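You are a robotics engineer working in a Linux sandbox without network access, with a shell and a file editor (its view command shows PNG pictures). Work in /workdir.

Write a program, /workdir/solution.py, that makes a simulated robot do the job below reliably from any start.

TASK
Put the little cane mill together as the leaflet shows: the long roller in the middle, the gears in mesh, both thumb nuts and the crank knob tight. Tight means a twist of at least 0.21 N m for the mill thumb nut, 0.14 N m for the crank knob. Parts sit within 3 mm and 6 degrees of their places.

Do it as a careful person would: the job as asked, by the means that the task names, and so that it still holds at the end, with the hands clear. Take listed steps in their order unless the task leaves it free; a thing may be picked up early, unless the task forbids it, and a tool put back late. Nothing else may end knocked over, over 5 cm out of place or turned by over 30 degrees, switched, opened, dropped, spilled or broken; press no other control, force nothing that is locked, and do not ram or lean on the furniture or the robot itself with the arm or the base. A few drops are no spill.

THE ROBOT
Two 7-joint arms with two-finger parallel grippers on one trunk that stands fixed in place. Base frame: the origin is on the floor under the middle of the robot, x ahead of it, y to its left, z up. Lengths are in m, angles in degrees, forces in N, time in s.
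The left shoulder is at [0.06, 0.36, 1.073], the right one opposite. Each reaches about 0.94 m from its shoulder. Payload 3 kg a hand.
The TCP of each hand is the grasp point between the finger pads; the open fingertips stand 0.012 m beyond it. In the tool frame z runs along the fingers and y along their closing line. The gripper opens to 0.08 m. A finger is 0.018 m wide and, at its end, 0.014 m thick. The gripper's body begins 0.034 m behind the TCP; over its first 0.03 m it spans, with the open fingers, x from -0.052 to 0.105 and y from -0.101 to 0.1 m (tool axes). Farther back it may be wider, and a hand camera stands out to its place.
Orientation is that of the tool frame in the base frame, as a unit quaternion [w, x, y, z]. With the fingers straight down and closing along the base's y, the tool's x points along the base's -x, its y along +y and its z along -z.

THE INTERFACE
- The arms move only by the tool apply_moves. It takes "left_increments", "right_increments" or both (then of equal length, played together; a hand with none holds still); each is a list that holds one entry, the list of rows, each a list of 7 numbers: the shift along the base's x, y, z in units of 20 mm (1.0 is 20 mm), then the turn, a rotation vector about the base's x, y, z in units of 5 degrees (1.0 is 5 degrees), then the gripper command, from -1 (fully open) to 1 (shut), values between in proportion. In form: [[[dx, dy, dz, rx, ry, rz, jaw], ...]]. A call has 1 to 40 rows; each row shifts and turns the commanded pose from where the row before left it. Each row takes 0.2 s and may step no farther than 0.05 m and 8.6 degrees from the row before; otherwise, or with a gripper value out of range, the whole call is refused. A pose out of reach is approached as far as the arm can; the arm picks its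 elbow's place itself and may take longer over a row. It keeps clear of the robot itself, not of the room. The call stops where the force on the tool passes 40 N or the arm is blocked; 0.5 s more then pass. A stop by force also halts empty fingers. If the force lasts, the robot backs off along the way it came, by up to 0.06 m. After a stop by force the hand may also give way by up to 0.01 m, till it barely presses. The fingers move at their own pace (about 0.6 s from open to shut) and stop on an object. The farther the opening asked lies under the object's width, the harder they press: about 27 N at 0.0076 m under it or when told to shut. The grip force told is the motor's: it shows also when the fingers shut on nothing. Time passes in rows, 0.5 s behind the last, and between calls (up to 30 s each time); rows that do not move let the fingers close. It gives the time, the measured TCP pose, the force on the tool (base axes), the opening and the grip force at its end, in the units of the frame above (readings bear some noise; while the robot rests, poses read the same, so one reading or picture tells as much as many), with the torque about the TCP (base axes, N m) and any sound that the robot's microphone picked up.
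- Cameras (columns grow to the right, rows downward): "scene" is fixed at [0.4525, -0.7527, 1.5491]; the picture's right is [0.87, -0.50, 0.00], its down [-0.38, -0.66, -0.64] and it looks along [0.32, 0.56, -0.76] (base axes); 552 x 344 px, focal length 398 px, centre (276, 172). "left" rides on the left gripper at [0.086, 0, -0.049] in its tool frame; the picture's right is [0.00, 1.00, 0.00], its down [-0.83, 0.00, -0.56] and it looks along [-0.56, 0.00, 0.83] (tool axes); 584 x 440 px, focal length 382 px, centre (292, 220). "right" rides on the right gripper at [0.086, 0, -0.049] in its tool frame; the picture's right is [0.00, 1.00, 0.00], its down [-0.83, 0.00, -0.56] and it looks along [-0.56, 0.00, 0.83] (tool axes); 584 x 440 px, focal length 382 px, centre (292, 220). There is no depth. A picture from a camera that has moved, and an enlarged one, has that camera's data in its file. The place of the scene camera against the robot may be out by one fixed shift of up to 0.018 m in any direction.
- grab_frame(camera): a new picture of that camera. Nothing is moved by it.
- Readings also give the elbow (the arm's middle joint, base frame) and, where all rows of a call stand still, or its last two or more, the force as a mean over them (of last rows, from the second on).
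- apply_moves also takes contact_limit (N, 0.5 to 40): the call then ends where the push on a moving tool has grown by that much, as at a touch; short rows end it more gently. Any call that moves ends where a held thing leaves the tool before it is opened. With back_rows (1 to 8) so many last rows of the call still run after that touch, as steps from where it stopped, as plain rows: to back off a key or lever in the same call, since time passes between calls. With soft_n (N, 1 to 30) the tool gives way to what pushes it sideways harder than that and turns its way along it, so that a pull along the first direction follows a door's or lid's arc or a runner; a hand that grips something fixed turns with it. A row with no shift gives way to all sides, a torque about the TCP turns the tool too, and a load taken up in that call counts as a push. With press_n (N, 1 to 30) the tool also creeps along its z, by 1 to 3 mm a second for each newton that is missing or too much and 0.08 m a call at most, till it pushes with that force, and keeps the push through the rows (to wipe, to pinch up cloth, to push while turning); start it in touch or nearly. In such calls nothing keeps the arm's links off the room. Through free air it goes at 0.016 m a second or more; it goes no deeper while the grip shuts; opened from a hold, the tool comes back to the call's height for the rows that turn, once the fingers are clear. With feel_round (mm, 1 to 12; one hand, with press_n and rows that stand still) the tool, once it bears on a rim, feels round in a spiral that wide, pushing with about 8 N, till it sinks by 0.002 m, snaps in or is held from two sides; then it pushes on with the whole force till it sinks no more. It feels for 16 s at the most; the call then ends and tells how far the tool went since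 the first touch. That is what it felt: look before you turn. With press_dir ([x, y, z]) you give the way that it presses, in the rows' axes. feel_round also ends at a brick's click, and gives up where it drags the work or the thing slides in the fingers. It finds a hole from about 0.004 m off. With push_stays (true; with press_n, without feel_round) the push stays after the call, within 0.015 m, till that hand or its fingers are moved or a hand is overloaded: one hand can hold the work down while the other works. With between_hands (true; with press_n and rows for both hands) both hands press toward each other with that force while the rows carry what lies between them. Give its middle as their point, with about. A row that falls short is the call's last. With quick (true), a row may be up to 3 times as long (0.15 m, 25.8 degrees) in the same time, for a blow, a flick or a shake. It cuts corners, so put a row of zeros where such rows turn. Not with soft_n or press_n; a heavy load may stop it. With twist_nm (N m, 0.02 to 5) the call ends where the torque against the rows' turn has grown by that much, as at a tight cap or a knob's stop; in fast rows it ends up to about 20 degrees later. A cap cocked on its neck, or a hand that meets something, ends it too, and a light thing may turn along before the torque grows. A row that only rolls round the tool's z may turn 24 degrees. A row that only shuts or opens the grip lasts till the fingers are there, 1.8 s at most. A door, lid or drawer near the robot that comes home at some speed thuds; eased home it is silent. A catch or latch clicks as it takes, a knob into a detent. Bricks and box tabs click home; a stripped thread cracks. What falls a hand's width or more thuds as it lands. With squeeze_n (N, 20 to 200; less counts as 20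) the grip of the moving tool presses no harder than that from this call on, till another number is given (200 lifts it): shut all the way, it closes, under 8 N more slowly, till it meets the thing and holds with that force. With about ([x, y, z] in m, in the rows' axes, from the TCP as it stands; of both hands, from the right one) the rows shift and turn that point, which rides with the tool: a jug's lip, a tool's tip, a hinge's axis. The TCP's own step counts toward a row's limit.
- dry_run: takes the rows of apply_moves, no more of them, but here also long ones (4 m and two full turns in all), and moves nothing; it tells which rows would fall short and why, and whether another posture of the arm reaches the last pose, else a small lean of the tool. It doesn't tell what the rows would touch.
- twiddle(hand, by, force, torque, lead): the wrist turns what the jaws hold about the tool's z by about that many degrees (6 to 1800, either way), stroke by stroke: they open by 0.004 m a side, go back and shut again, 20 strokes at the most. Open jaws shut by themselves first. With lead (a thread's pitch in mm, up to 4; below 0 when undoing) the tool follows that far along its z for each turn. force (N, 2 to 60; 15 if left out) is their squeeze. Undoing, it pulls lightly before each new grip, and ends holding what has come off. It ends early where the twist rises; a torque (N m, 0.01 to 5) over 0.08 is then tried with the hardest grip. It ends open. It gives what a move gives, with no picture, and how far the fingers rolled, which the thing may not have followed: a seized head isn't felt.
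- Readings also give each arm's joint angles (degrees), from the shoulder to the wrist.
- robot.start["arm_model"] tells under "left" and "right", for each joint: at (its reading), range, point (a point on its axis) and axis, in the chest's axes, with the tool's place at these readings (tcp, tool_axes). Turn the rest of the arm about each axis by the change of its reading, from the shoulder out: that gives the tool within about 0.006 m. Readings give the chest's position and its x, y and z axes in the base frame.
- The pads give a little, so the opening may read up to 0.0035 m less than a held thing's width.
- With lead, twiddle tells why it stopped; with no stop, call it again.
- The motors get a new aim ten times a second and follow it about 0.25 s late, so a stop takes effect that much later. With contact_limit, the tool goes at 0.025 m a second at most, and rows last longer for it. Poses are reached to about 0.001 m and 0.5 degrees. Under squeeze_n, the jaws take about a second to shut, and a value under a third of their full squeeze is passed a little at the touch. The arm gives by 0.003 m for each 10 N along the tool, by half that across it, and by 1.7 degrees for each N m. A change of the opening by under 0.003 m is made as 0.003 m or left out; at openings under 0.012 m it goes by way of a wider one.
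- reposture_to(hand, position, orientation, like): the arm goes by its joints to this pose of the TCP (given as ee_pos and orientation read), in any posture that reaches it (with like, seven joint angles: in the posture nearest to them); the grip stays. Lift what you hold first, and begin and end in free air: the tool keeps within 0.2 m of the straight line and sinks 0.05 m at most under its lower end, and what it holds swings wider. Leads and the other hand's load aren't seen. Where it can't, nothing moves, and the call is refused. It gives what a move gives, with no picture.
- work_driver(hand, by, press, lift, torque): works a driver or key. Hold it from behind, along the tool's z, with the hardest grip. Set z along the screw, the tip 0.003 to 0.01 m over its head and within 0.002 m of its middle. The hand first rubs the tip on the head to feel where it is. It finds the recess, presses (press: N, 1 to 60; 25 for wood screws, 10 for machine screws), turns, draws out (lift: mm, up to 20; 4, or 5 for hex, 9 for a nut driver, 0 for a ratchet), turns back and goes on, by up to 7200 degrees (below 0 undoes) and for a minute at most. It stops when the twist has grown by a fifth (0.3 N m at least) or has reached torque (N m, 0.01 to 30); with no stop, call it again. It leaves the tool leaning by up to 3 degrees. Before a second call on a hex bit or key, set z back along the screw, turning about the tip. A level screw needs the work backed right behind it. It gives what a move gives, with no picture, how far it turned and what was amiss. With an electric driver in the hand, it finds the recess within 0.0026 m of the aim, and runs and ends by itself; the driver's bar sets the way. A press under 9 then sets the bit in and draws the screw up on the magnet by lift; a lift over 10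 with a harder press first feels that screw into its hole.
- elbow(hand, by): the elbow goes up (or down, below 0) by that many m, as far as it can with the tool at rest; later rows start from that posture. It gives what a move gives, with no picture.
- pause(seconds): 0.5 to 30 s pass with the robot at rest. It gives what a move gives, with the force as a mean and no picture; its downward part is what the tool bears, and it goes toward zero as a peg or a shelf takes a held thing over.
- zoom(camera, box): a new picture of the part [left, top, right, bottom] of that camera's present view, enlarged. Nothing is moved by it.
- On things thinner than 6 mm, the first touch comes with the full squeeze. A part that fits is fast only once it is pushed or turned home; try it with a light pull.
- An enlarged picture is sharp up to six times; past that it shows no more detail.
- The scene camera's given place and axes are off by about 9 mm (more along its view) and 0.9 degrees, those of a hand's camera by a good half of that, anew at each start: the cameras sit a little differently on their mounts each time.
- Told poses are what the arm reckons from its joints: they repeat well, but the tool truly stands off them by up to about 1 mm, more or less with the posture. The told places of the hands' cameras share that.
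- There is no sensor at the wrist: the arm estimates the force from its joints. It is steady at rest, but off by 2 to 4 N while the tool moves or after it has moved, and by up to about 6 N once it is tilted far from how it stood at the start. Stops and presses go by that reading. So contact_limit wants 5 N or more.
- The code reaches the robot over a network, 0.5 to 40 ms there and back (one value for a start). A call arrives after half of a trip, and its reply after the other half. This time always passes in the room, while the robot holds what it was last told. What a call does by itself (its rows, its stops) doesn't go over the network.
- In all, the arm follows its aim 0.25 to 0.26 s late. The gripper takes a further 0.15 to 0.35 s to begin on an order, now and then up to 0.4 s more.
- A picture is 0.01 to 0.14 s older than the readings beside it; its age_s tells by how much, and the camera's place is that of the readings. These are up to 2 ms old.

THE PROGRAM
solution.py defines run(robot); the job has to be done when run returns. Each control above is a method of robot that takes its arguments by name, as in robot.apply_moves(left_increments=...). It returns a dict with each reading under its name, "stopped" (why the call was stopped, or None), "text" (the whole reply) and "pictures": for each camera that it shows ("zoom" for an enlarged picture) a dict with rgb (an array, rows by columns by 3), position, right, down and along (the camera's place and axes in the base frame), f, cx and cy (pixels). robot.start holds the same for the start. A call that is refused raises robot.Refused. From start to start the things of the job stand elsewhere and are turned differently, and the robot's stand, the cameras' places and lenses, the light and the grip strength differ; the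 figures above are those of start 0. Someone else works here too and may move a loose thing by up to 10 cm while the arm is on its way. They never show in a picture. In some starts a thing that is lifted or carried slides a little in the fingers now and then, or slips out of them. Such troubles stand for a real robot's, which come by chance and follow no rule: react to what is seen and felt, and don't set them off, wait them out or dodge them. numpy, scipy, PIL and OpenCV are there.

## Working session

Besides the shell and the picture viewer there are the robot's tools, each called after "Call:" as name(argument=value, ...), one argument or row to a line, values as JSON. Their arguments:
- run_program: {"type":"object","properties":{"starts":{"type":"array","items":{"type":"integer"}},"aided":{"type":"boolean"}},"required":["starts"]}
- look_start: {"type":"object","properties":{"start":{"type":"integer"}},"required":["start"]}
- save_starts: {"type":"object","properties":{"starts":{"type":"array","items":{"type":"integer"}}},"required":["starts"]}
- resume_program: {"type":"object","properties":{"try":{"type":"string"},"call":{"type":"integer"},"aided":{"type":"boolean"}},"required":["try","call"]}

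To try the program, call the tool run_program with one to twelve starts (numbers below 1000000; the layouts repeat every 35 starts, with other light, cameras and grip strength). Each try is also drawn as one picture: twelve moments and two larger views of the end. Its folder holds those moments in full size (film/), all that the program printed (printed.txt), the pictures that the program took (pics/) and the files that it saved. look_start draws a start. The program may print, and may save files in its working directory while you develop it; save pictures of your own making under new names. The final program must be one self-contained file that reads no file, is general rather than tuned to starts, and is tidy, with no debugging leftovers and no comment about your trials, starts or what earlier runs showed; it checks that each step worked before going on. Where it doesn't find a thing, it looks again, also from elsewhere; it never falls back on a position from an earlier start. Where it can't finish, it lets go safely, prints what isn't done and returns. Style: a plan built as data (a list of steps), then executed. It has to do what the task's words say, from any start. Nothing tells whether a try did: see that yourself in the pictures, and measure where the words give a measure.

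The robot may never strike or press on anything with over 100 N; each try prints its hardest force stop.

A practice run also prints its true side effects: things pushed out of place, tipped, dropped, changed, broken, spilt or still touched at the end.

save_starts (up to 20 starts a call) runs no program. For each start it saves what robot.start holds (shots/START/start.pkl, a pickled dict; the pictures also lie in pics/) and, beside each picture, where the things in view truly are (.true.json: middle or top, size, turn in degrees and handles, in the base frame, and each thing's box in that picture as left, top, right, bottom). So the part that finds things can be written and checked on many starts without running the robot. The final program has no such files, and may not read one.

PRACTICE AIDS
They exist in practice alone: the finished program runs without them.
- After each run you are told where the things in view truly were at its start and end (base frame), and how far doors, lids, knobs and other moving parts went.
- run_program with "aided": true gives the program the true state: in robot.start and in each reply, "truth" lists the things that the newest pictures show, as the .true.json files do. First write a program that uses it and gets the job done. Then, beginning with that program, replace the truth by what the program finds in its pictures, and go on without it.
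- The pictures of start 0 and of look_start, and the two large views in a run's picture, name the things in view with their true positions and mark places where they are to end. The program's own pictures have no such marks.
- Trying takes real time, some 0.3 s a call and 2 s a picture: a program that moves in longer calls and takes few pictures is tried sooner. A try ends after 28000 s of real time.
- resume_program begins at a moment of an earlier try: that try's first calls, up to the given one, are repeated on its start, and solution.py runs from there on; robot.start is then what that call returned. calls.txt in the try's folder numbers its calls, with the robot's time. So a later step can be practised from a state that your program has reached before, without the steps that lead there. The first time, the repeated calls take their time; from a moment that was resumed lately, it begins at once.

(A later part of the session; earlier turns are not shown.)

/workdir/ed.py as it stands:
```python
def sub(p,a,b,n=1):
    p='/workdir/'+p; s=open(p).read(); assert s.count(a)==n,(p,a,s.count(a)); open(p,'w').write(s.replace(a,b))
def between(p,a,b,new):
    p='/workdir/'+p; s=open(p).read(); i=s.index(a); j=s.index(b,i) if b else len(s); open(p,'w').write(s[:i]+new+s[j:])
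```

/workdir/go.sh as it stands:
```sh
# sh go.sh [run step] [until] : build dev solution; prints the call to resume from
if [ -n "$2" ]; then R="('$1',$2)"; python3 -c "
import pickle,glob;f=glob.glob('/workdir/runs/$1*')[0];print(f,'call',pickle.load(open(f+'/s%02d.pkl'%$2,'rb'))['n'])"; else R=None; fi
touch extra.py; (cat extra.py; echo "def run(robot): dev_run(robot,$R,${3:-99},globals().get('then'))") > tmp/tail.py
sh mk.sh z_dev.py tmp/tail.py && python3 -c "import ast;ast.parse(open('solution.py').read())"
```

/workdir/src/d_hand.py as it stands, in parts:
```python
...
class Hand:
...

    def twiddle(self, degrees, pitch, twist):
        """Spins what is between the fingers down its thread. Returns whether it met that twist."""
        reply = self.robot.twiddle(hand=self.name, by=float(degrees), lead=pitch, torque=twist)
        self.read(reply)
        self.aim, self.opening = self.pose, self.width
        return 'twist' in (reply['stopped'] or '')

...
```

```bash
cd /workdir && cat src/f_tow.py src/g_handling.py src/gz_strays.py
```

```text
# ---------------------------------------------------------------- drawing the base within reach

SWERVE = 4.6  # how far the base turns (rad) for each m that a stud is pulled sideways
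FOOTPRINT = np.vstack([oblong(120, 55, 0, 12), oblong(16, 72, 0, 12)])[:, :2]


def towed(places, end, directions, step):
    """Base places (rows of x, y, yaw in rad) after the stud at that end is pulled one step."""
    def along(yaws):
        return end * STUD * MM * np.stack([np.cos(yaws), np.sin(yaws)], -1)

    sideways = end * np.sin(directions - places[:, 2])
    yaws = places[:, 2] + SWERVE * step * sideways
    studs = places[:, :2] + along(places[:, 2]) + step * np.stack([np.cos(directions), np.sin(directions)], -1)
    return np.column_stack([studs - along(yaws), yaws])


class Towing:
    """Plans pulls on the studs that bring the base where both hands work on it with ease."""

    def __init__(self, bench):
        self.bench = bench
        taken = np.zeros(GRID, np.uint8)
        for outline in bench.trays.values():
            cv2.fillConvexPoly(taken, np.column_stack(cells(outline)[::-1]).astype(np.int32), 1)
        for thing in bench.loose:
            taken[cells(thing.hull)] = 1
        taken[:int((TABLE_EDGE - 0.012) / CELL)] = 1
        self.free = (cv2.distanceTransform(1 - taken, cv2.DIST_L2, 5) - cv2.distanceTransform(taken, cv2.DIST_L2, 5)) * CELL

    @staticmethod
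    def spots(places, points):
        """Where these points of the base lie, for each place."""
        cos, sin = np.cos(places[:, 2:]), np.sin(places[:, 2:])
        return places[:, None, :2] + np.stack([cos * points[:, 0] - sin * points[:, 1],
                                               sin * points[:, 0] + cos * points[:, 1]], -1)

    def room(self, places):
        spots = self.spots(places, FOOTPRINT)
        return self.free[cells(spots.reshape(-1, 2))].reshape(len(places), -1).min(1)

    def shortfall(self, places):
        """By how much the studs and the holes lie beyond easy reach."""
        def beyond(hand, offset, reach):
            spots = self.spots(places, np.array([[-offset, 0], [offset, 0]]) * MM)
            return np.linalg.norm(spots - self.bench.hands[hand].shoulder[:2], axis=2).max(1) - reach

        return np.maximum(beyond('right', STUD, 0.782), beyond('left', PITCH, 0.782))

    def first_pull(self):
        """The stud's end and the way to pull it, or None if pulling gains nothing."""
        base = self.bench.base
        places = np.array([[*base[:2, 3], np.radians(yaw_of(base))]])
        if self.shortfall(places)[0] < 0.004:
            return None
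        least_room = min(0.012, self.room(places)[0] - 0.001)
        best, choice = self.shortfall(places)[0] - 0.004, None
        costs, firsts = np.zeros(1), None
        for _ in range(3):
            reached = []
            for end in (-1, 1):
                source = np.repeat(np.arange(len(places)), 24)
                directions = np.tile(np.radians(np.arange(0, 360, 15)), len(places))
                now = places[source]
                studs = self.spots(now, np.array([[end * STUD * MM, 0]]))[:, 0]
                reach = np.min([np.linalg.norm(studs - hand.shoulder[:2], axis=1) for hand in self.bench.hands.values()], 0)
                alive = reach < 0.87
                fees = costs[source] + 0.003 + 0.2 * np.maximum(reach - 0.795, 0)
                rates = 0.03 + 0.1 * np.maximum(-end * np.cos(directions - now[:, 2]), 0)
                for length in np.arange(0.01, 0.205, 0.01):
                    now, source, directions, fees, rates = (v[alive] for v in (now, source, directions, fees, rates))
                    now = towed(towed(now, end, directions, 0.005), end, directions, 0.005)
                    alive = self.room(now) >= least_room if len(now) else np.zeros(0, bool)
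                    pulls = firsts[source] if firsts is not None else np.column_stack(
                        [np.full(len(now), end), length * np.cos(directions), length * np.sin(directions)])
                    reached.append(np.column_stack([now, fees + rates * length, pulls])[alive])
            reached = np.vstack(reached)
            if not len(reached):
                break
            totals = np.maximum(self.shortfall(reached[:, :3]), -0.008) + reached[:, 3] \
                + 0.5 * np.maximum(0.012 - self.room(reached[:, :3]), 0)
            reached, totals = reached[totals.argsort()], np.sort(totals)
            if totals[0] < best:
                best, choice = totals[0], (int(reached[0, 4]), np.array([*reached[0, 5:], 0]))
            distinct = np.sort(np.unique(np.round(reached[:, :3] / (0.02, 0.02, 0.2)), axis=0, return_index=True)[1])[:120]
            places, costs, firsts = reached[distinct, :3], reached[distinct, 3], reached[distinct, 4:]
        return choice


def pull_stud(bench, end, shift):
    """Takes a stud by its smooth part and slides the base along the table."""
    def stud():
        return apply(bench.base, np.array([end * STUD, 0, 112]) * MM)

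    def askew(axes):
        """How much of the pull the pads would have to carry by friction alone."""
        return abs(unit(shift) @ axes[:, 0])

    def cost(option):
        hand, axes = option
        poses = [frame(stud() + share * shift, axes) for share in (0, 1)]
        tight = max(0.02 - clearance(pose, 0.04, loose) for pose in poses)
        strain = max(hand.strain(pose) for pose in poses)
        return max(0.3 * strain, 20 * (strain - 0.9)) + 200 * max(tight, 0) + 2 * askew(axes) ** 2 + 3 * (1 + axes[2, 2])

    loose = np.vstack([thing.hull for thing in bench.loose])
    hand, axes = min(((hand, tool_axes(yaw, tilt)) for hand in bench.hands.values() if not hand.held
                      for yaw in range(-120, 121, 10) for tilt in (0, 12, 24)), key=cost)
    if askew(axes) > 0.6:
        shift = unit(shift) * min(np.linalg.norm(shift), 0.04)
    hand.jaws(0.045)
    bench.travel(hand, frame(stud() + 0.07 * UP, axes))
    before = stud()
    if bench.refit(hand.look(), (5, 5, 0, 0, 0, 3)) < CONVINCING or np.linalg.norm(stud() - before) > 0.012:
        return
    hand.move(frame(stud() + 0.05 * UP, axes))
    if not hand.go(frame(stud(), axes), pace=0.005, contact_limit=10):
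        hand.jaws(0)
        if hand.width > 0.005:
            hand.go(shifted(hand.aim, shift * (1 + 0.003 / np.linalg.norm(shift))), pace=0.004, contact_limit=26)
    hand.let_go(0.035)
    hand.rise(0.06)


def draw_base_near(bench):
    for _ in range(9):
        bench.find_base(bench.hands['right'])
        pull = Towing(bench).first_pull()
        if pull is None:
            return
        pull_stud(bench, *pull)
    raise Trouble('the base could not be drawn within reach')
# ---------------------------------------------------------------- taking and placing

@dataclass
class Grip:
    """How a part is held: its width there, how high over its foot the fingertips end (mm),
    the hand's yaws and tilts to choose from, and how far along the part the hand sits (mm)."""
    width: float
    tips: float
    yaws: tuple = (0,)
    tilts: tuple = (0, 10, 20, 30)
    along: float = 0

    def poses(self):
        """The tool's poses in the part's frame."""
        for yaw, tilt in itertools.product(self.yaws, self.tilts):
            height = self.tips + 12 * np.cos(np.radians(tilt)) + 9 * abs(np.sin(np.radians(tilt)))
            yield frame(np.array([self.along, 0, height]) * MM, tool_axes(yaw, tilt))


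GRIPS = {
    BUSH: Grip(26, 11.5), SHORT_ROLLER: Grip(9.8, 107, tilts=(0, 12, 18, 24, 30)),
    LONG_ROLLER: Grip(9.8, 110, tilts=(0, 12, 18, 24, 30)), SPACER: Grip(20, 80),
    PLATE: Grip(40, 2.5, tilts=(0,), along=32), NUT: Grip(30, 3, tilts=(0,)),
    GEAR: Grip(47.3, 4, yaws=(15, 45, 75), tilts=(0, 10)), CRANK: Grip(24, 3, tilts=(0, 10, 20)),
    KNOB: Grip(28, 7.5, tilts=(0,))}
GAP = 0.006  # between each open finger and the part
HOVER = 0.01  # between a carried part and what it goes onto


def turns(pose, period):
    """The poses in which a part with this period looks the same."""
    return [pose @ flat(0, 0, 0, yaw) for yaw in np.arange(0, 360, period or 15)]


def awkwardness(hand, tool, width, obstacles):
    """How little the hand would like to come down to this pose: 0 is easy, from 10 on it can't be done."""
    strain = max(hand.strain(tool), hand.strain(shifted(tool, 0.1 * UP)) - 0.1)
    if strain > 0.95:
        return 20 + strain
    room = min(clearance(shifted(tool, height * UP), width, obstacles) for height in (0, 0.025, 0.06))
    twist = abs(hand.swing_and_yaw(tool)[1] - hand.middle_yaw(tool) - 45 * hand.side)
    return strain ** 2 + twist / 300 + 3 * max(0.0, 1 - room / 0.008) ** 2 + (10 if room < 0.0005 else 0)


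def nearby(points, pose, radius=0.17):
    return points[np.linalg.norm(points[:, :2] - pose[:2, 3], axis=1) < radius]


def take(bench, hand, thing, tool, width):
    """Picks the part up with the tool at this pose in the part's frame, where it is that wide."""
    shape = thing.shape
    hand.jaws(width + 2 * GAP)
    hover = shifted(thing.pose @ tool, 0.04 * UP)
    bench.travel(hand, shifted(hover, max(0.0, thing.hull[:, 2].max() + 0.02 - hover[2, 3]) * UP))
    bench.loose.remove(thing)
    bench.last_seen = thing.middle
    view, others = hand.look(thing.hull), bench.mill + bench.loose
    if lean_of(thing.pose) > 0.1:
        seen, share = settle_freely(view, thing, others, 0.6)
    else:
        seen, share = settle(view, thing, (3, 3, 1.5, 0, 0, 4), (5, 5, 2, 0, 0, 6 if shape.period else 0), others)
    if share < CONVINCING:
        raise Trouble(f'the {shape.name} is no longer where it was')
    goal = seen.pose @ tool
    hand.home_in(shifted(goal, 0.022 * UP))
    if hand.go(goal, pace=0.005, contact_limit=9) and hand.position[2] > goal[2, 3] + 0.002:
        raise Trouble(f'the fingers met something beside the {shape.name}')
    hand.jaws(0)
    if not -0.0045 < hand.width - width < 0.0015:
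        raise Trouble(f'the fingers did not close on the {shape.name}')
    hand.hold(seen)
    hand.rise(0.03, pace=0.008)


def gauge(hand, others):
    """Measures how the part sits in the fingers. Returns whether the picture showed that."""
    load = hand.load
    sideways = unit(np.cross(hand.pose[:3, 1], load.pose[:3, 2]))
    pivot = frame(hand.position, np.column_stack([sideways, np.cross(load.pose[:3, 2], sideways), load.pose[:3, 2]]))
    view = hand.look(load.hull)
    fits = [fit(view, [load], pivot, (2, 1, 2, 0.5, 2, 2), span, others) for span in ((1.5, 1, 1.5, 0, 2, 0), (8, 0, 8, 0, 15, 0))]
    motion, share = fits[int(fits[1][1] > fits[0][1] + 0.05)]
    if share > CONVINCING:
        hand.held = Thing(load.shape, inverse(hand.pose) @ motion @ load.pose)
    return share > CONVINCING


def lower(hand, seat, entry, until=-0.005):
    """Lowers the load from just over the entry till it bears. Returns how much it stays short of its seat."""
    goal = seat @ inverse(hand.held.pose)
    for limit in (9, 13):
        poses = [hand.aim]
        for height, pace in ((entry - 0.004, 0.002), (0.004, 0.004), (-0.005, 0.0015)):
            height = max(height, until)
            if goal[2, 3] + height < poses[-1][2, 3] - 1e-4:
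                poses += hand.stations(poses[-1], frame((*hand.aim[:2, 3], goal[2, 3] + height), hand.aim[:3, :3]), pace, 8)
        hand.play(poses[1:], contact_limit=limit)
        short = hand.position[2] - goal[2, 3]
        if not max(until, 0) + 0.003 < short < entry - 0.004:
            break
    return short


def feed(hand, seat, entry, until=-0.005):
    """Lowers the load, feeling round wherever it stops on a rim. Returns whether it came down far enough."""
    for feelings in range(4):
        short = lower(hand, seat, entry, until)
        if short < max(until, 0) + 0.003 or feelings == 3:
            break
        height = hand.position[2]
        hand.feel_round()
        if hand.position[2] > height - 0.001:
            return False
    return -0.0035 < short < max(until, 0) + 0.003


def release(bench, hand):
    bench.last_seen = hand.load.middle
    hand.let_go(hand.width + 1.5 * GAP)
    hand.rise(0.045, pace=0.015)


# ---------------------------------------------------------------- parts that have gone astray

ANY_YAW = tuple(range(0, 360, 15))
HOLDS = {  # where a part can be gripped however it lies: its width, the x and z there (mm), and the hand's yaws
    BUSH: [(26, 0, 14, ANY_YAW)], NUT: [(30, 0, 8, ANY_YAW)], KNOB: [(28, 0, 8, ANY_YAW)],
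    GEAR: [(47.3, 0, 7, tuple(range(15, 360, 30)))], SPACER: [(20, 0, 76, ANY_YAW)],
    SHORT_ROLLER: [(40, 0, 75, ANY_YAW)], LONG_ROLLER: [(40, 0, 75, ANY_YAW)],
    PLATE: [(40, x, 5, (0, 180)) for x in (-20, 20)],
    CRANK: [(21, 74, 42, ANY_YAW), (16, 40, 11, (0, 180))]}
RIGHTS_ITSELF = {BUSH: 22, NUT: 22, KNOB: 22, GEAR: 22, PLATE: 10, CRANK: 8}  # from this lean, when let go
STANDS = {SHORT_ROLLER: 0.016, LONG_ROLLER: 0.016, SPACER: 0.04, PLATE: 0.008, CRANK: 0.008}  # the depth of their stands
TILE = 0.06


def confirm(bench, hand, view, seeds):
    """The best of the seeds that enlarged pictures bear out as a part not yet known, or None."""
    known, best, close = bench.mill + bench.loose, (CONVINCING, None), None
    for seed in seeds:
        if best[1] and np.linalg.norm(seed.middle - best[1].middle) > 0.03 or not view.shows(seed.middle, 10):
            continue
        thing, share = settle_freely(view, seed, known, 0.7)
        if share < 0.75 * CONVINCING:
            continue
        close = close if best[1] else hand.look(thing.hull, margin=0.008)
        for start in (thing, seed):
            thing, share = settle_freely(close, start, known)
            whole = len(close.visible([thing], known)) / max(1, len(close.visible([thing])))
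            if whole > 0.45 and thing.hull[:, 2].min() > TABLE - 0.008 and close.coloured(thing) \
                    and all(np.linalg.norm(thing.middle - other.middle) > 0.008 for other in known):
                best = max(best, (share, thing), key=first)
    return best[1]


def search(bench, shape, hints=()):
    """Looks for a part that is not accounted for, first where it was last seen, then all over the table."""
    around = bench.last_seen[:2]
    grid = sorted(itertools.product((0.64, 0.86), np.arange(-0.7, 0.6, 0.21)), key=lambda spot: np.linalg.norm(around - spot))
    stations = [(around + (ahead, 0), yaw) for ahead, yaw in ((0.02, 0), (0.06, 70), (0.06, -70))] + [(spot, 0) for spot in grid]
    homes = [home for home in bench.homes if home.shape is shape and not any(overlap(home, t) for t in bench.loose)]
    floor = np.array(list(itertools.product(np.arange(TABLE_EDGE, 1.05, TILE), np.arange(-0.85, 0.8, TILE), [TRAY + 0.004])))
    tops = [apply(bench.base, [x * MM, 0, 0.128]) for x in range(-120, 121, 60)] if bench.fitted[8:] else []
    spots = np.vstack([floor, *tops])
    for (x, y), yaw in stations:
        hand = min(bench.hands.values(), key=lambda one: abs(one.shoulder[1] - y) + (9 if one.held else 0))
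        hand.jaws(WIDEST)
        view = bench.view_of(hand, (min(x, 0.9), y, TRAY), 0.33, yaw)
        near = spots[view.shows(spots, -15) & (np.linalg.norm(spots - view.eye, axis=1) < 0.5)]
        seeds = strays(view, shape, near, bench.mill + bench.loose, TILE)[:8] + homes + [Thing(shape, pose) for pose in hints]
        thing = confirm(bench, hand, view, seeds)
        if thing:
            return thing
    return None


def is_handy(bench, hand, thing):
    """Whether the part stands upright, off the mill, where this hand can take it in its usual way."""
    if lean_of(thing.pose) > 9 or thing.hull[:, 2].min() > TRAY + 0.02 or \
            (np.abs(apply(inverse(bench.base), thing.middle)[:2]) < (0.12, 0.055)).all():
        return False
    grip, here = GRIPS[thing.shape], nearby(bench.obstacles(but=thing), thing.pose)
    return any(awkwardness(hand, pose @ tool, grip.width * MM + 2 * GAP, here) < 10
               for tool in grip.poses() for pose in turns(thing.pose, thing.shape.period))


def clears_floor(tool, width, floor):
    """Whether the fingers stay off that level, and the rest of the hand off the trays' rims."""
    return apply(tool, corners(finger_boxes(width)))[:, 2].min() > floor + 0.0005 and \
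        apply(tool, corners(HAND_BOXES))[:, 2].min() > TRAY + 0.011


def any_holds(thing):
    """The widths, and the tool's poses in the part's frame, at which it can be gripped as it lies."""
    floor = thing.hull[:, 2].min()
    for width, x, z, yaws in HOLDS[thing.shape]:
        for yaw, tilt in itertools.product(yaws, range(-180, 180, 6)):
            axes = tool_axes(yaw, tilt)
            _, closing, pointing = (thing.pose[:3, :3] @ axes)[2]
            for back in (0, 0.004, 0.008) if pointing < -0.64 and abs(closing) < (0.14 if yaws is ANY_YAW else 0.45) else ():
                tool = frame(np.array([x, 0, z]) * MM - back * axes[:, 2], axes)
                if clears_floor(thing.pose @ tool, width * MM + 2 * GAP, floor) and clearance(tool, None, thing.shape.hull) > 0.002:
                    yield width * MM, tool
                    break


def setting_down(shape, tool, width, lying):
    """The penalties and the part's poses, at yaw 0 on a floor at 0, in which the tool can set it down."""
    for tilt in range(-60, 61, 3):
        pose = frame(rotation=tool_axes(0, tilt) @ tool[:3, :3].T)
        pose = shifted(pose, -apply(pose, shape.hull)[:, 2].min() * UP)
        lean, most = lean_of(pose), RIGHTS_ITSELF.get(shape, 0)
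        if clears_floor(shifted(pose @ tool, TRAY * UP), width + 2 * GAP, TRAY):
            if lean < most:
                yield lean / most + abs(tilt) / 90, pose
            elif lean < 9:
                level = shifted(upright(pose), -pose[2, 3] * UP)
                yield lean / 9, level
            elif lying and abs(lean - 90) < 20:
                yield 6 + abs(lean - 90) / 20, pose


def resting_place(bench, hand, shape, tool, width, pose, but=None):
    """The cost, the pose and the stand's depth of the best free place for a part that is set down like this."""
    others = bench.obstacles(but)
    vacant = [home for home in bench.homes if not any(overlap(home, thing) for thing in bench.loose if thing is not but)]
    stands = [home.hull[home.hull[:, 2] < TRAY + 0.025] for home in bench.homes if home.shape in STANDS]
    clutter, places = cKDTree(np.vstack([others, *stands])), []
    for home in vacant:
        if home.shape is shape and shape in STANDS and lean_of(pose) < 0.1:
            places += [(0, seat, STANDS[shape]) for seat in turns(home.pose, shape.period if shape in (PLATE, CRANK) else 0)]
        elif home.shape not in STANDS and (shape not in ROLLERS or lean_of(pose) > 45):
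            for yaw in range(0, 360, 30):
                seat = flat(*home.pose[:2, 3], TRAY, yaw) @ shifted(pose, -apply(pose, shape.middle) * [1, 1, 0] * (shape is not CRANK))
                hull = apply(seat, shape.hull[::5])
                if clutter.query(hull)[0].min() > 0.01 and any(
                        all(cv2.pointPolygonTest(outline, point[:2], True) > 0.01 for point in hull) for outline in bench.trays.values()):
                    places.append((0.5 * (home.shape is not shape), seat, 0.0))
    return min([(cost + awkwardness(hand, seat @ tool, width + 2 * GAP, nearby(others, seat)) + bench.whim(), seat, depth)
                for cost, seat, depth in places], key=first, default=(99, None, 0))


def set_down(bench, hand, seat, depth):
    """Carries the load to that pose, in a stand of that depth or on a tray, and lets go."""
    hover = shifted(seat, (depth + HOVER) * UP)
    bench.travel(hand, hover @ inverse(hand.held.pose))
    if depth and gauge(hand, bench.loose):
        hand.home_in(hover @ inverse(hand.held.pose), pace=0.005, spin=3)
    (feed if depth else lower)(hand, seat, depth + 0.004)
    release(bench, hand)


def put_away(bench, hand):
    """Sets down what the hand holds, as it holds it."""
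    shape, tool = hand.held.shape, inverse(hand.held.pose)
    ways = sorted(setting_down(shape, tool, hand.width, True), key=first)[:3]
    cost, seat, depth = min((resting_place(bench, hand, shape, tool, hand.width, pose) for _, pose in ways),
                            key=first, default=(99, None, 0))
    if cost >= 10:
        raise Trouble(f'there is no place for the {shape.name}')
    set_down(bench, hand, seat, depth)


def set_right(bench, thing):
    """Moves the part to a tray: upright if one grip allows that, else on its side."""
    shape, here = thing.shape, nearby(bench.obstacles(but=thing), thing.pose)
    options = []
    for width, tool in any_holds(thing):
        for penalty, pose in sorted(setting_down(shape, tool, width, True), key=first)[:1]:
            for hand in bench.hands.values():
                cost = awkwardness(hand, thing.pose @ tool, width + 2 * GAP, here) + bench.whim()
                if cost < 10:
                    options.append((cost + penalty + 1 + (thing.pose @ tool)[2, 2] + (shape not in STOCK[hand.name]),
                                    hand, width, tool, pose))
    for _, hand, width, tool, pose in sorted(options, key=first)[:40]:
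        cost, seat, depth = resting_place(bench, hand, shape, tool, width, pose, thing)
        if cost < 10:
            bench.park(bench.other(hand))
            poses = [thing.pose @ tool, seat @ tool]
            if hand.can_reach(*[shifted(pose, height * UP) for pose in poses for height in (0.12, 0, 0.12)]):
                take(bench, hand, thing, tool, width)
                return set_down(bench, hand, seat, depth)
    raise Trouble(f'the {shape.name} lies where no hand can set it right')
```

```bash
cd /workdir && cat src/h_steps.py src/p_plan.py z_dev.py
```

```text
# ---------------------------------------------------------------- the kinds of step

@dataclass
class Fit:
    """One part goes to its seat, x along the row and level over the table (mm).

    entry is the height over the seat at which it first meets the mill, onto the shape that it meets,
    mark the radius and the level of what it meets on that, and yaws the turns at which it may sit.
    """
    hand: str
    shape: Shape
    x: float
    level: float
    entry: float
    onto: Shape
    mark: tuple
    yaws: tuple = tuple(range(0, 360, 15))

    @property
    def name(self):
        return f'fit the {self.shape.name} at {self.x:+} mm, {self.level} mm up'

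    def seat(self, bench, yaw=0):
        return bench.base @ flat(self.x * MM, 0, self.level * MM, yaw)

    def hover(self, seat):
        return shifted(seat, (self.entry * MM + HOVER) * UP)

    def marked(self, bench):
        return apply(bench.base, ring(self.mark[0], self.mark[1] + 0.5, self.x)[:, :3])

    def receiver(self, bench):
        """The fitted part that this one goes onto; None for the base."""
        return None if self.onto is BASE else bench.fitted_at([self.onto], 0 if self.onto is PLATE else self.x)

    def is_seated(self, bench, thing):
        off = inverse(self.seat(bench)) @ thing.pose
        return np.abs(off[:3, 3]).max() < 0.0035 and lean_of(off) < 6

    def note_seated(self, bench, pose):
        bench.fitted.append(Thing(self.shape, flat(self.x * MM, 0, self.level * MM, yaw_of(inverse(bench.base) @ pose))))

    def gather(self, bench, hand):
        """Finds the parts of this shape that have gone astray and sets them right. Returns whether one sits in the seat."""
        for _ in range(6):
            if bench.misses(self.shape):
                hints = [shifted(self.seat(bench, yaw), share * self.entry * MM * UP)
                         for yaw in self.yaws[:3 if self.shape.period else 1] for share in (0, 0.5, 1)]
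                thing = search(bench, self.shape, hints)
                if thing and self.is_seated(bench, thing):
                    self.note_seated(bench, thing.pose)
                    return True
                bench.loose += [thing] if thing else []
            astray = [thing for thing in bench.known(self.shape) if not is_handy(bench, hand, thing)]
            if not astray:
                break
            set_right(bench, astray[0])
        return False

    def choose(self, bench, hand):
        """The part to take, the tool's pose on it and the yaw at which to seat it."""
        grip, mill = GRIPS[self.shape], bench.mill
        width = grip.width * MM + 2 * GAP
        there = nearby(bench.obstacles(), self.seat(bench))
        things = [thing for thing in bench.known(self.shape) if is_handy(bench, hand, thing)]

        def cost_of_seating(tool, yaw):
            seat = self.seat(bench, yaw)
            cost = awkwardness(hand, seat @ tool, width - GAP, there) + bench.whim()
            if cost < 10:
                camera = hand.camera_at(self.hover(seat) @ tool)
                for weight, points in ((6, Thing(self.shape, self.hover(seat)).top), (2, self.marked(bench))):
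                    cost += weight * (1 - camera.unhidden(points, mill).mean())
            return cost

        options = []
        for tool in grip.poses():
            seating, yaw = min((cost_of_seating(tool, yaw), yaw) for yaw in self.yaws)
            for thing in things:
                here = nearby(bench.obstacles(but=thing), thing.pose)
                options += [(seating + awkwardness(hand, pose @ tool, width, here) + 6 * (1 + tool[2, 2]) + bench.whim(),
                             thing, pose, tool, yaw) for pose in turns(thing.pose, self.shape.period)]
        if not options:
            raise Trouble(f'no {self.shape.name} is to be had')
        _, thing, thing.pose, tool, yaw = min(options, key=first)
        return thing, tool, yaw

    def sight(self, bench, hand, yaw):
        """Measures the mill from where the hand will bring the part. Returns the seat."""
        spot = np.array([self.x, 0, self.mark[1]])
        if bench.refit(hand.look(), (4, 4, 3, 0, 0, 1), spot) < 0.7 * CONVINCING:
            raise Trouble('the mill is not where it was')
        return self.sight_closely(bench, hand, yaw) if self.mark[0] < STUD else self.seat(bench, yaw)

    def sight_closely(self, bench, hand, yaw):
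        part, mark = self.receiver(bench), self.marked(bench)
        view = hand.look(mark, margin=0.012)
        motion, share = fit(view, [bench.placed(part) if part else bench.mill[0]], view.facing(mark.mean(0)),
                            (1, 1, 0.1, 0, 0, 0), (2, 2, 0, 0, 0, 0), bench.rest_of_mill(part), grain=0.3)
        return motion @ self.seat(bench, yaw) if share > 0.8 * CONVINCING else self.seat(bench, yaw)

    def insert(self, bench, hand, seat, yaw):
        return feed(hand, seat, self.entry * MM)

    def check(self, bench, hand, seat):
        thing = Thing(self.shape, seat)
        seen, share = settle(hand.look(thing.hull), thing, (2, 2, 2, 1, 1, 3), (2, 2, 3, 0, 0, 0), bench.mill)
        if share < CONVINCING or np.abs(seen.top - thing.top).mean(0).max() > 0.0035:
            raise Trouble(f'the {self.shape.name} is not seen in its seat')

    def __call__(self, bench):
        hand, width = bench.hands[self.hand], GRIPS[self.shape].width * MM
        if self.gather(bench, hand):
            return
        thing, tool, yaw = self.choose(bench, hand)
        hand.jaws(width + 2 * GAP)
        bench.travel(hand, self.hover(self.seat(bench, yaw)) @ tool)
        seat = self.sight(bench, hand, yaw)
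        take(bench, hand, thing, tool, width)
        for _ in range(3):
            bench.travel(hand, self.hover(seat) @ inverse(hand.held.pose))
            if not gauge(hand, bench.mill):
                raise Trouble(f'the {self.shape.name} does not sit well in the fingers')
            hand.home_in(self.hover(seat) @ inverse(hand.held.pose), pace=0.005, spin=3)
            if self.insert(bench, hand, seat, yaw):
                break
        else:
            raise Trouble(f'the {self.shape.name} does not go in')
        seat = flat(*seat[:3, 3], yaw_of(hand.load.pose))
        release(bench, hand)
        self.check(bench, hand, seat)
        self.note_seated(bench, seat)


@dataclass
class FitOnSquare(Fit):
    """The part goes onto a roller's square as that stands, and is turned with it to its yaw at turn_at mm over the seat."""
    turn_at: float = 6

    def sight_closely(self, bench, hand, yaw):
        part, seat = self.receiver(bench), self.seat(bench, yaw)
        roller = bench.placed(part)
        view = hand.look(roller.hull[roller.hull[:, 2] > seat[2, 3] - 0.005])
        seen, share = settle_turned(view, roller, (1, 1, 0.5, 0, 0, 10), bench.rest_of_mill(part), 15)
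        if share < CONVINCING:
            raise Trouble("the roller's square is not to be seen")
        part.pose = flat(*part.pose[:3, 3], yaw_of(inverse(bench.base) @ seen.pose))
        return flat(*seen.pose[:2, 3], seat[2, 3], yaw_of(seat) + wrap(yaw_of(seen.pose) - yaw_of(seat), 90))

    def insert(self, bench, hand, seat, yaw):
        if not feed(hand, seat, self.entry * MM, self.turn_at * MM):
            return False
        roller = self.receiver(bench)
        for extra in (0, 7, -7, 14):
            load = upright(hand.load.pose)
            wanted = flat(*load[:2, 3], seat[2, 3] + self.turn_at * MM, yaw_of(self.seat(bench, yaw + extra)))
            hand.go(flat(*wanted[:3, 3], yaw_of(load)) @ inverse(load) @ hand.pose, wanted @ inverse(load) @ hand.pose,
                    pace=0.004, spin=3)
            roller.pose = flat(*roller.pose[:3, 3], yaw + extra)
            if abs(lower(hand, seat, self.entry * MM)) < 0.0035:
                return True
        raise Trouble(f'the {self.shape.name} does not go down its square')


@dataclass
class Tighten:
    """The part that rests on its thread is screwed down to its level (mm) with that pitch, and tightened (N m)."""
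    hand: str
    shape: Shape
    x: float
    level: float
    pitch: float
    twist: float
    lift, turns_along = 3.5, False

    @property
    def name(self):
        return f'tighten the {self.shape.name} at {self.x:+} mm'

    @property
    def opening(self):
        return GRIPS[self.shape].width * MM + 0.008

    def grip_point(self, place, level):
        return np.array([*place[:2], TABLE + level + (GRIPS[self.shape].tips + 12) * MM])

    def locate(self, bench, hand, yaw):
        """Looks at the part from just above. Returns where it is to be gripped once it is down, and how far that is."""
        part = bench.fitted_at([self.shape], self.x)
        thing = bench.placed(part)
        hand.jaws(self.opening)
        bench.travel(hand, frame(self.grip_point(thing.pose[:3, 3], part.pose[2, 3] + 0.03), tool_axes(yaw)), margin=0.008)
        seen, share = settle(hand.look(thing.hull), thing, (1.5, 1.5, 3, 0, 0, 0), (4, 4, 9, 0, 0, 0), grain=0.4)
        if share < CONVINCING:
            raise Trouble(f'the {self.shape.name} is not on its thread')
        part.pose[2, 3] = max(seen.pose[2, 3] - TABLE, self.level * MM)
        return self.grip_point(seen.pose[:3, 3], self.level * MM), part.pose[2, 3] - self.level * MM

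    def free_yaw(self, bench, hand):
        """The yaw about which the hand has most room to turn at the part."""
        spot = self.grip_point(apply(bench.base, [self.x * MM, 0, 0]), self.level * MM)
        obstacles = nearby(bench.obstacles(), frame(spot))
        obstacles = obstacles[obstacles[:, 2] > spot[2] + 0.01]
        middle = hand.middle_yaw(frame(spot, FINGERS_DOWN))
        return max(middle + np.arange(-90, 91, 10), key=lambda yaw: -abs(yaw - middle) * 1e-5 + min(
            clearance(frame(spot, tool_axes(yaw + extra)), None, obstacles) for extra in range(-30, 31, 10)))

    def run_down(self, bench, hand):
        """Spins the part down with a light grip, held high so that the hand clears its neighbours."""
        for _ in range(7):
            spot, height = self.locate(bench, hand, self.free_yaw(bench, hand))
            hand.home_in(frame(spot + (height + self.lift * MM) * UP, hand.aim[:3, :3]), pace=0.008)
            degrees = min(900, (height / MM + 0.5) / self.pitch * 360)
            seated = hand.twiddle(degrees, self.pitch, 0.5 * self.twist)
            hand.rise(0.02)
            if height < 0.004 and seated or height < 0.001 and self.turns_along:
                return
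        raise Trouble(f'the {self.shape.name} does not run down its thread')

    def stroke(self, hand, spot, start, end, **options):
        """Grips the part hard at one yaw, turns it toward the other and lets go. Returns the twist that it met."""
        if hand.roll_to(start + 4):
            raise Trouble(f'the hand met something beside the {self.shape.name}')
        hand.home_in(frame(spot, tool_axes(start)), pace=0.008)
        hand.jaws(0)
        if hand.width < self.opening - 0.014:
            raise Trouble(f'the fingers did not close on the {self.shape.name}')
        limit = self.twist + 0.15
        stopped, loaded = hand.roll_to(end, twist_nm=limit, **options), hand.torque[2]
        hand.jaws(self.opening)
        return limit if stopped else loaded - hand.torque[2]

    def pull_tight(self, hand, spot, yaw):
        """Turns on till the part has withstood the twist several times, since one reading may be well off."""
        withstood = 0
        for _ in range(14):
            withstood += self.stroke(hand, spot, yaw + 18, yaw - 18, spin=2) > self.twist
            if withstood == 5:
                return
        raise Trouble(f'the {self.shape.name} does not get tight')

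    def __call__(self, bench):
        hand = bench.hands[self.hand]
        self.run_down(bench, hand)
        yaw = self.free_yaw(bench, hand)
        self.pull_tight(hand, self.locate(bench, hand, yaw)[0], yaw)
        hand.rise(0.05)
        bench.find_base(hand)


@dataclass
class TightenOnCrank(Tighten):
    """The crank would turn along, so it is brought round to that heading, where the other hand stands in its way."""
    heading: float = 120
    lift, turns_along = 1, True

    def see_crank(self, bench, hand):
        part = bench.fitted_at([CRANK], 0)
        crank = bench.placed(part)
        view = bench.view_of(hand, crank.pose[:3, 3], 0.3)
        seen, share = settle_turned(view, crank, (2, 2, 1, 0, 0, 4), bench.rest_of_mill(part), 8)
        if share < 0.8 * CONVINCING:
            raise Trouble('the crank is not to be seen')
        part.pose = flat(*part.pose[:3, 3], yaw_of(inverse(bench.base) @ seen.pose))
        return seen.pose

    def bring_round(self, bench, hand):
        """Turns the crank by its knob till it points near the heading. Returns its pose."""
        for _ in range(7):
            crank = self.see_crank(bench, hand)
            ahead = (yaw_of(crank) - self.heading + 25) % 360 - 25
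            if ahead < 25:
                return crank
            yaw = self.free_yaw(bench, hand)
            spot, _ = self.locate(bench, hand, yaw)
            for _ in range(2):
                self.stroke(hand, spot, yaw + ahead / 4, yaw - ahead / 4, spin=8)
            hand.rise(0.05)
        raise Trouble('the crank does not come round')

    def __call__(self, bench):
        hand = bench.hands[self.hand]
        helper = bench.other(hand)
        self.run_down(bench, hand)
        crank = self.bring_round(bench, hand)
        spot, _ = self.locate(bench, hand, yaw_of(crank))
        stop = frame(apply(crank, np.array([74, 0, 45]) * MM), tool_axes(yaw_of(crank) - 180, 55))
        before = stop @ frame(-0.09 * UP)
        helper.jaws(0.036)
        helper.move(before)
        if helper.go(stop, pace=0.005, contact_limit=8):
            raise Trouble("the fingers met the crank's handle")
        self.pull_tight(hand, spot, hand.swing_and_yaw(hand.aim)[1])
        helper.jaws(0.05)
        helper.move(before, pace=0.015)
        hand.rise(0.05)


# ---------------------------------------------------------------- the plan

@dataclass
class Chore:
    """A step that is one action on the whole bench."""
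    name: str
    action: object

    def __call__(self, bench):
        self.action(bench)


def get_to_know(name):
    def action(bench):
        hand = bench.hands[name]
        bench.find_tray(hand)
        bench.calibrate(hand)
        bench.survey(hand)
    return action


OFFSET_YAWS, SQUARE_YAWS = tuple(range(15, 360, 30)), (0, 90, 180, 270)
OUTER, STUDS = (-PITCH, PITCH), (-STUD, STUD)
PLAN = [
    Chore('look over the left tray', get_to_know('left')),
    Chore('look over the right tray', get_to_know('right')),
    Chore('draw the base within reach', draw_base_near),
    *[Fit('left', BUSH, x, 20, 10, BASE, (11, 30)) for x in HOLES],
    *[Fit('left', SHORT_ROLLER, x, 23, 15, BUSH, (10, 38), OFFSET_YAWS) for x in OUTER],
    Fit('left', LONG_ROLLER, 0, 23, 15, BUSH, (10, 38), SQUARE_YAWS),
    *[Fit('right', SPACER, x, 18, 120, BASE, (3, 138)) for x in STUDS],
    Fit('right', PLATE, 0, 110, 61, BASE, (STUD, 138), (0, 180)),
    *[Fit('left', BUSH, x, 110, 36, PLATE, (11, 120)) for x in OUTER],
    Fit('left', BUSH, 0, 110, 61, PLATE, (11, 120)),
    *[step for x in STUDS for step in (Fit('right', NUT, x, 128, 10, BASE, (3, 138)),
                                       Tighten('right', NUT, x, 120, pitch=1.25, twist=0.21))],
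    *[FitOnSquare('left', GEAR, x, 128, 18, SHORT_ROLLER, (5, 146), OFFSET_YAWS) for x in OUTER],
    FitOnSquare('left', GEAR, 0, 128, 43, LONG_ROLLER, (5, 158), SQUARE_YAWS, turn_at=18),
    FitOnSquare('right', CRANK, 0, 142, 29, LONG_ROLLER, (5, 158), SQUARE_YAWS, turn_at=4),
    Fit('right', KNOB, 0, 163, 8, LONG_ROLLER, (2, 171)),
    TightenOnCrank('right', KNOB, 0, 157, pitch=1.0, twist=0.14),
]
ATTEMPTS = 7


# ---------------------------------------------------------------- carrying it out

def free_hands(bench):
    """Backs both hands off from whatever they were at, and sets down what they hold."""
    for hand in bench.hands.values():
        if not hand.held:
            hand.let_go(hand.width + 2 * GAP)
        hand.go(shifted(hand.aim, max(0.0, min(0.06, 1.0 - hand.position[2])) * UP), pace=0.01)
    for hand in bench.hands.values():
        if hand.held:
            put_away(bench, hand)


def carry_out(bench, step):
    """Tries the step till it works, with the bench put in order after each setback. Returns whether it did."""
    for bench.setbacks in range(ATTEMPTS):
        try:
            if bench.setbacks:
                free_hands(bench)
                if bench.base is not None:
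                    bench.find_base(bench.hands['right'])
            step(bench)
            return True
        except (Trouble, ValueError, bench.robot.Refused) as trouble:
            print(f'{step.name}: {trouble}')
            if isinstance(trouble, Slip):
                bench.last_seen = trouble.place
    return False


# ======== dev tail
import time as _time, pickle as _pickle, traceback as _tb
import zlib as _zlib; _FITS=open('fits.pkl','wb')
_LOG=open('log.txt','w'); _N=[0,0,0.0]; _T0=_time.time()
def log(*a):
    print('%4d %6.1f'%(_N[0],_N[2]),*a,file=_LOG,flush=True)
def ps(p): return '[%.1f %.1f %.1f y%.1f l%.1f]'%(*(p[:3,3]*1e3),yaw_of(p),lean_of(p))
def pt(p): return '[%.1f %.1f %.1f y%.0f t%.0f]'%(*(p[:3,3]*1e3),yaw_of(p[:3,:3]@FINGERS_DOWN),180-lean_of(p))
class Spy:
    def __init__(s,r): s._r=r; s.start=r.start; s.Refused=r.Refused
    def __getattr__(s,n):
        f=getattr(s._r,n)
        def g(**k):
            r=f(**k); _N[0]+=1; _N[2]=r.get('t',_N[2]) or _N[2]
            if 'truth' in r: s.truth=r['truth']
            if 'feel_round' in k: log('   feel',(r['stopped'] or '')[25:80],' | '.join(l for l in r['text'].split('\n') if 'since the first' in l)[-60:])
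            elif r.get('stopped') and 'contact_limit' not in k and 'twist_nm' not in k or n not in('apply_moves','zoom','grab_frame'): log('   !',n,{a:b for a,b in k.items() if 'incr' not in a},(r.get('stopped') or '')[:75], '' if n=='apply_moves' else ' | '.join(l for l in r['text'].split('\n') if not l.strip().startswith(('left_','right_','t:','chest')))[:500])
            snd=[l for l in r['text'].split('\n') if any(w in l.lower() for w in('sound','thud','click','heard'))]
            if snd: log('   ~',snd)
            return r
        return g
def overlay(v,things,others=(),txt=''):
    im=v.rgb.copy()
    if things:
      for u in v.project(v.visible(things,others)[:,:3]): cv2.circle(im,(int(u[0]*16-8),int(u[1]*16-8)),10,(255,0,255),-1,cv2.LINE_AA,4)
    cv2.putText(im,txt,(3,16),0,.55,(255,255,0),2); _N[1]+=1
    cv2.imwrite('o%04d_%d.jpg'%(_N[0],_N[1]),im[...,::-1],[1,85])
_fit=fit; QUIET=('recognise','adjust_mount','spot_base','confirm','settle_turned')
def fit(view,things,pivot,slack,span=(0,)*6,others=(),grain=.6):
    m,share=_fit(view,things,pivot,slack,span,others,grain)
    st=[f.name for f in _tb.extract_stack()]
    _pickle.dump(dict(n=_N[0],who=[n for n in st if n not in('fit','settle')][-2:],crc=_zlib.crc32(view.rgb.tobytes()),pose=view.pose,blockers=[(t.shape.boxes,t.pose) for t in view.blockers],things=[_th(t) for t in things],pivot=pivot,slack=slack,span=span,others=[_th(t) for t in others],grain=grain,m=m,share=share),_FITS); _FITS.flush()
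    if not any(q in st for q in QUIET):
        d=inverse(pivot)@m@pivot; who=[n for n in st if n not in('fit','settle')][-1]
        txt='%s %s %.2f'%(who,things[0].shape.name,share)
        log('   fit',txt,'d',np.round(d[:3,3]*1e3,1),np.round(Rotation.from_matrix(d[:3,:3]).as_rotvec(degrees=True),1),ps(m@things[0].pose))
        overlay(view,[Thing(t.shape,m@t.pose) for t in things],others,txt)
    return m,share
_adj=adjust_mount
def adjust_mount(v,t,k):
    m,mv,e=_adj(v,t,k); log('   mount',np.round(m[:3,3]*1e3,1),np.round(Rotation.from_matrix(m[:3,:3]).as_rotvec(degrees=True),2),'err %.2f z %.1f'%(e,np.mean([x.pose[2,3]-LEVELS.get(x.shape,TRAY) for x in mv])*1e3)); return m,mv,e
_fp=Towing.first_pull
def _first_pull(s):
    r=_fp(s); b=s.bench.base; p=np.array([[*b[:2,3],np.radians(yaw_of(b))]])
    log('   tow',ps(b),'short %.1f room %.1f'%(s.shortfall(p)[0]*1e3,s.room(p)[0]*1e3),r and (r[0],np.round(r[1]*1e3))); return r
Towing.first_pull=_first_pull
_SH={s.name:s for s in globals().copy().values() if isinstance(s,Shape) and s is not BASE_OUTLINE}
def _th(t): return t and (t.shape.name,t.pose)
def _ht(t): return t and Thing(_SH[t[0]],t[1])
def save_state(b,i):
    d=dict(i=i,n=_N[0],trays=b.trays,homes=[_th(t) for t in b.homes],loose=[_th(t) for t in b.loose],fitted=[_th(t) for t in b.fitted],base=b.base,
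           hands={n:dict(aim=h.aim,pose=h.pose,opening=h.opening,mount=h.mount,width=h.width,held=_th(h.held),held_width=h.held_width) for n,h in b.hands.items()})
    _pickle.dump(d,open('s%02d.pkl'%i,'wb'))
def dev_bench(robot,RESUME):
    spy=Spy(robot)
    if not RESUME:
        _pickle.dump(robot.start,open('start.pkl','wb')); return Bench(spy),0
    import glob
    folder=glob.glob('/workdir/runs/%s*'%RESUME[0])[0]
    spy.start=_pickle.load(open(folder+'/start.pkl','rb')); _pickle.dump(spy.start,open('start.pkl','wb'))
    d=_pickle.load(open(folder+'/s%02d.pkl'%RESUME[1],'rb')); b=Bench(spy); _N[0]=d['n']
    b.trays,b.base=d['trays'],d['base']; b.loose=[_ht(t) for t in d['loose']]; b.homes=[_ht(t) for t in d.get('homes',[])]; b.fitted=[_ht(t) for t in d['fitted']]
    for n,h in d['hands'].items(): b.hands[n].__dict__.update(h); b.hands[n].held=_ht(h.get('held'))
    return b,d['i']
_lower=lower
def lower(hand,seat,entry,*a,**k):
    g=seat@inverse(hand.held.pose); f0=hand.force.copy(); r=_lower(hand,seat,entry,*a,**k)
    log('   lower short %.1f'%(r*1e3),'dxy',np.round((hand.position-g[:3,3])[:2]*1e3,1),'dF',np.round(hand.force-f0,1),pt(hand.pose)); return r
_jaws=Hand.jaws
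def _j(s,o,*a):
    _jaws(s,o,*a)
    if o==0 and not s.opening_log_off: log('   grip w %.1f'%(s.width*1e3),'F %.0f'%s.reply[s.name+'_finger_force'],pt(s.pose))
Hand.jaws=_j
Hand.opening_log_off=property(lambda s:any(f.name =='stroke' for f in _tb.extract_stack()))
_gauge=gauge
def gauge(hand,*a):
    r=_gauge(hand,*a); h=hand.held; log('   in hand',np.round(apply(h.pose,[0,0,h.shape.height])*1e3,1),'w %.1f'%(hand.width*1e3)); return r
_print=print
def print(*a,**k):
    if k: return _print(*a,**k)
    log('TROUBLE',*a); 
    import sys
    if sys.exc_info()[0] is ValueError: log(_tb.format_exc()[-500:])
_search=search
def search(bench,shape,*a):
    t=_search(bench,shape,*a); log('   found',shape.name,t and ps(t.pose),'real %.0f'%(_time.time()-_T0)); return t
_sd=set_down
def set_down(bench,hand,seat,depth):
    log('   set down',hand.name,'from',pt(hand.pose),'to',ps(seat),pt(seat@inverse(hand.held.pose)),depth); return _sd(bench,hand,seat,depth)
_stroke=Tighten.stroke
def _st(s,hand,spot,a,b,*r,**k):
    t=_stroke(s,hand,spot,a,b,*r,**k); log('   stroke %.0f..%.0f'%(a,b),pt(hand.pose),'T %.2f'%t,r); return t
Tighten.stroke=_st
_stt=settle_turned
def settle_turned(view,thing,slack,others,spacing):
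    t,share=_stt(view,thing,slack,others,spacing); log('   turned',t.shape.name,'%.2f'%share,ps(t.pose),'was',ps(thing.pose)); overlay(view,[t],others,'turned %.2f'%share); return t,share
_cf=confirm
def confirm(bench,hand,view,seeds):
    t=_cf(bench,hand,view,seeds); overlay(view,[t] if t else seeds[:3],(),'confirm %s'%bool(t)); return t
def dev_run(robot,RESUME=None,until=99,then=None):
    b,i0=dev_bench(robot,RESUME)
    try:
        for i,step in list(enumerate(PLAN))[i0:until]:
            save_state(b,i); log('STEP',i,step.name,'real %.0f'%(_time.time()-_T0))
            if not carry_out(b,step): log('FAILED'); break
            if i<2: log('   lacking',[s.name for s in b.lacking(b.hands[['left','right'][i]])])
        save_state(b,max(i0,min(until,len(PLAN)))); log('END real %.0f'%(_time.time()-_T0))
        if then: then(b)
    except Exception:
        log(_tb.format_exc()[-700:])
        for n in ('left','right','scene'): robot.grab_frame(camera=n)
```

```bash
cd /workdir; cat L.sh; ls runs | tail -30
```

```text
# sh L.sh RUN_startN [lines]: tail of a log
cat runs/$1/log.txt | grep -v "^  File\|^    \S\|~~~\|\^^^" | tail -n ${2:-12} | sed 's/; the commanded pose is now the measured one//; s/(the readings are from after the stop)//' | cut -c1-${3:-190}
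025_start14
025_start3
025_start5
025_start7
025_start8
026_start0
026_start14
026_start5
027_start10
027_start12
027_start13
027_start15
027_start3
027_start5
028_start12
029_start3
030_start11
030_start2
030_start4
031_start0
031_start10
031_start13
031_start3
031_start4
031_start5
032_start5
033_start5
034_start5
035_start5
036_start4
```

```bash
cd /workdir && python3 - <<'E'
from ed import *
sub('src/d_hand.py','''    def twiddle(self, degrees, pitch, twist):
        """Spins what is between the fingers down its thread. Returns whether it met that twist."""
        reply = self.robot.twiddle(hand=self.name, by=float(degrees), lead=pitch, torque=twist)''','''    def twiddle(self, degrees, pitch):
        """Spins what is between the fingers down its thread, with a light grip. Returns whether it met a stop."""
        reply = self.robot.twiddle(hand=self.name, by=float(degrees), lead=pitch, force=4, torque=0.07)''')
sub('src/h_steps.py','hand.twiddle(degrees, self.pitch, 0.5 * self.twist)','hand.twiddle(degrees, self.pitch)')
E
sh go.sh 031_start5 16
```

```text
/workdir/runs/031_start5 call 580
```

Call:
resume_program(
  try="031_start5",
  call=580,
)

```text
start 5: the program ran to its end; ended at 1895 s after 410 calls; force stops 0; side effects: none; picture: runs/037_start5/film.png
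truly, at the start (base frame, m): cane mill base middle [0.821, -0.142, 0.799], turned -93.0 degrees; mill bush middle [0.78, 0.235, 0.743], turned -90.0 degrees; mill bush middle [0.72, 0.235, 0.743], turned -90.0 degrees; short mill roller middle [0.86, 0.235, 0.797], turned -90.0 degrees; mill gear middle [0.65, 0.235, 0.741], turned -90.0 degrees; mill bush middle [0.807, 0.163, 0.743], turned 14.0 degrees; mill bush middle [0.727, 0.173, 0.743], turned 33.0 degrees; long mill roller middle [0.86, 0.065, 0.81], turned -90.0 degrees; mill gear middle [0.65, 0.15, 0.741], turned -90.0 degrees; mill bush middle [0.781, 0.086, 0.743], turned -55.0 degrees; mill bush middle [0.72, 0.065, 0.743], turned -90.0 degrees; short mill roller middle [0.86, 0.15, 0.797], turned -90.0 degrees; mill gear middle [0.65, 0.065, 0.741], turned -90.0 degrees; mill spacer middle [0.878, -0.469, 0.78], turned -86.0 degrees; mill spacer middle [0.882, -0.529, 0.78], turned -86.0 degrees; mill top plate middle [0.749, -0.432, 0.747], turned -86.0 degrees
truly, at the end (base frame, m): cane mill base middle [0.666, -0.118, 0.799], turned -123.0 degrees; short mill roller middle [0.65, -0.157, 0.813], turned -168.0 degrees; mill gear middle [0.65, -0.158, 0.865], turned -168.0 degrees; long mill roller middle [0.672, -0.124, 0.826], turned -114.0 degrees; mill gear middle [0.696, -0.089, 0.865], turned -168.0 degrees; mill bush middle [0.673, -0.124, 0.849], turned -109.0 degrees; short mill roller middle [0.696, -0.089, 0.813], turned -164.0 degrees; mill gear middle [0.649, 0.149, 0.741], turned -105.0 degrees; mill spacer middle [0.617, -0.206, 0.794], turned -63.0 degrees; mill spacer middle [0.728, -0.04, 0.794], turned -48.0 degrees; mill top plate middle [0.673, -0.123, 0.845], turned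 57.0 degrees; mill crank middle [0.812, -0.365, 0.766], turned -86.0 degrees; mill thumb nut middle [0.618, -0.206, 0.857], turned -100.0 degrees; mill thumb nut middle [0.728, -0.039, 0.857], turned -87.0 degrees; mill roller tray middle [0.755, 0.15, 0.741], turned -90.0 degrees; small yellow t-shirt middle [1.087, 0.248, 0.764], its own corners (two of the hem, then the upper outer ends) [[1.017, 0.248, 0.732], [1.074, 0.248, 0.731], [1.115, 0.155, 0.731], [1.027, 0.33, 0.735]], the middle of its top edge [1.178, 0.242, 0.732], 21% lying open
```

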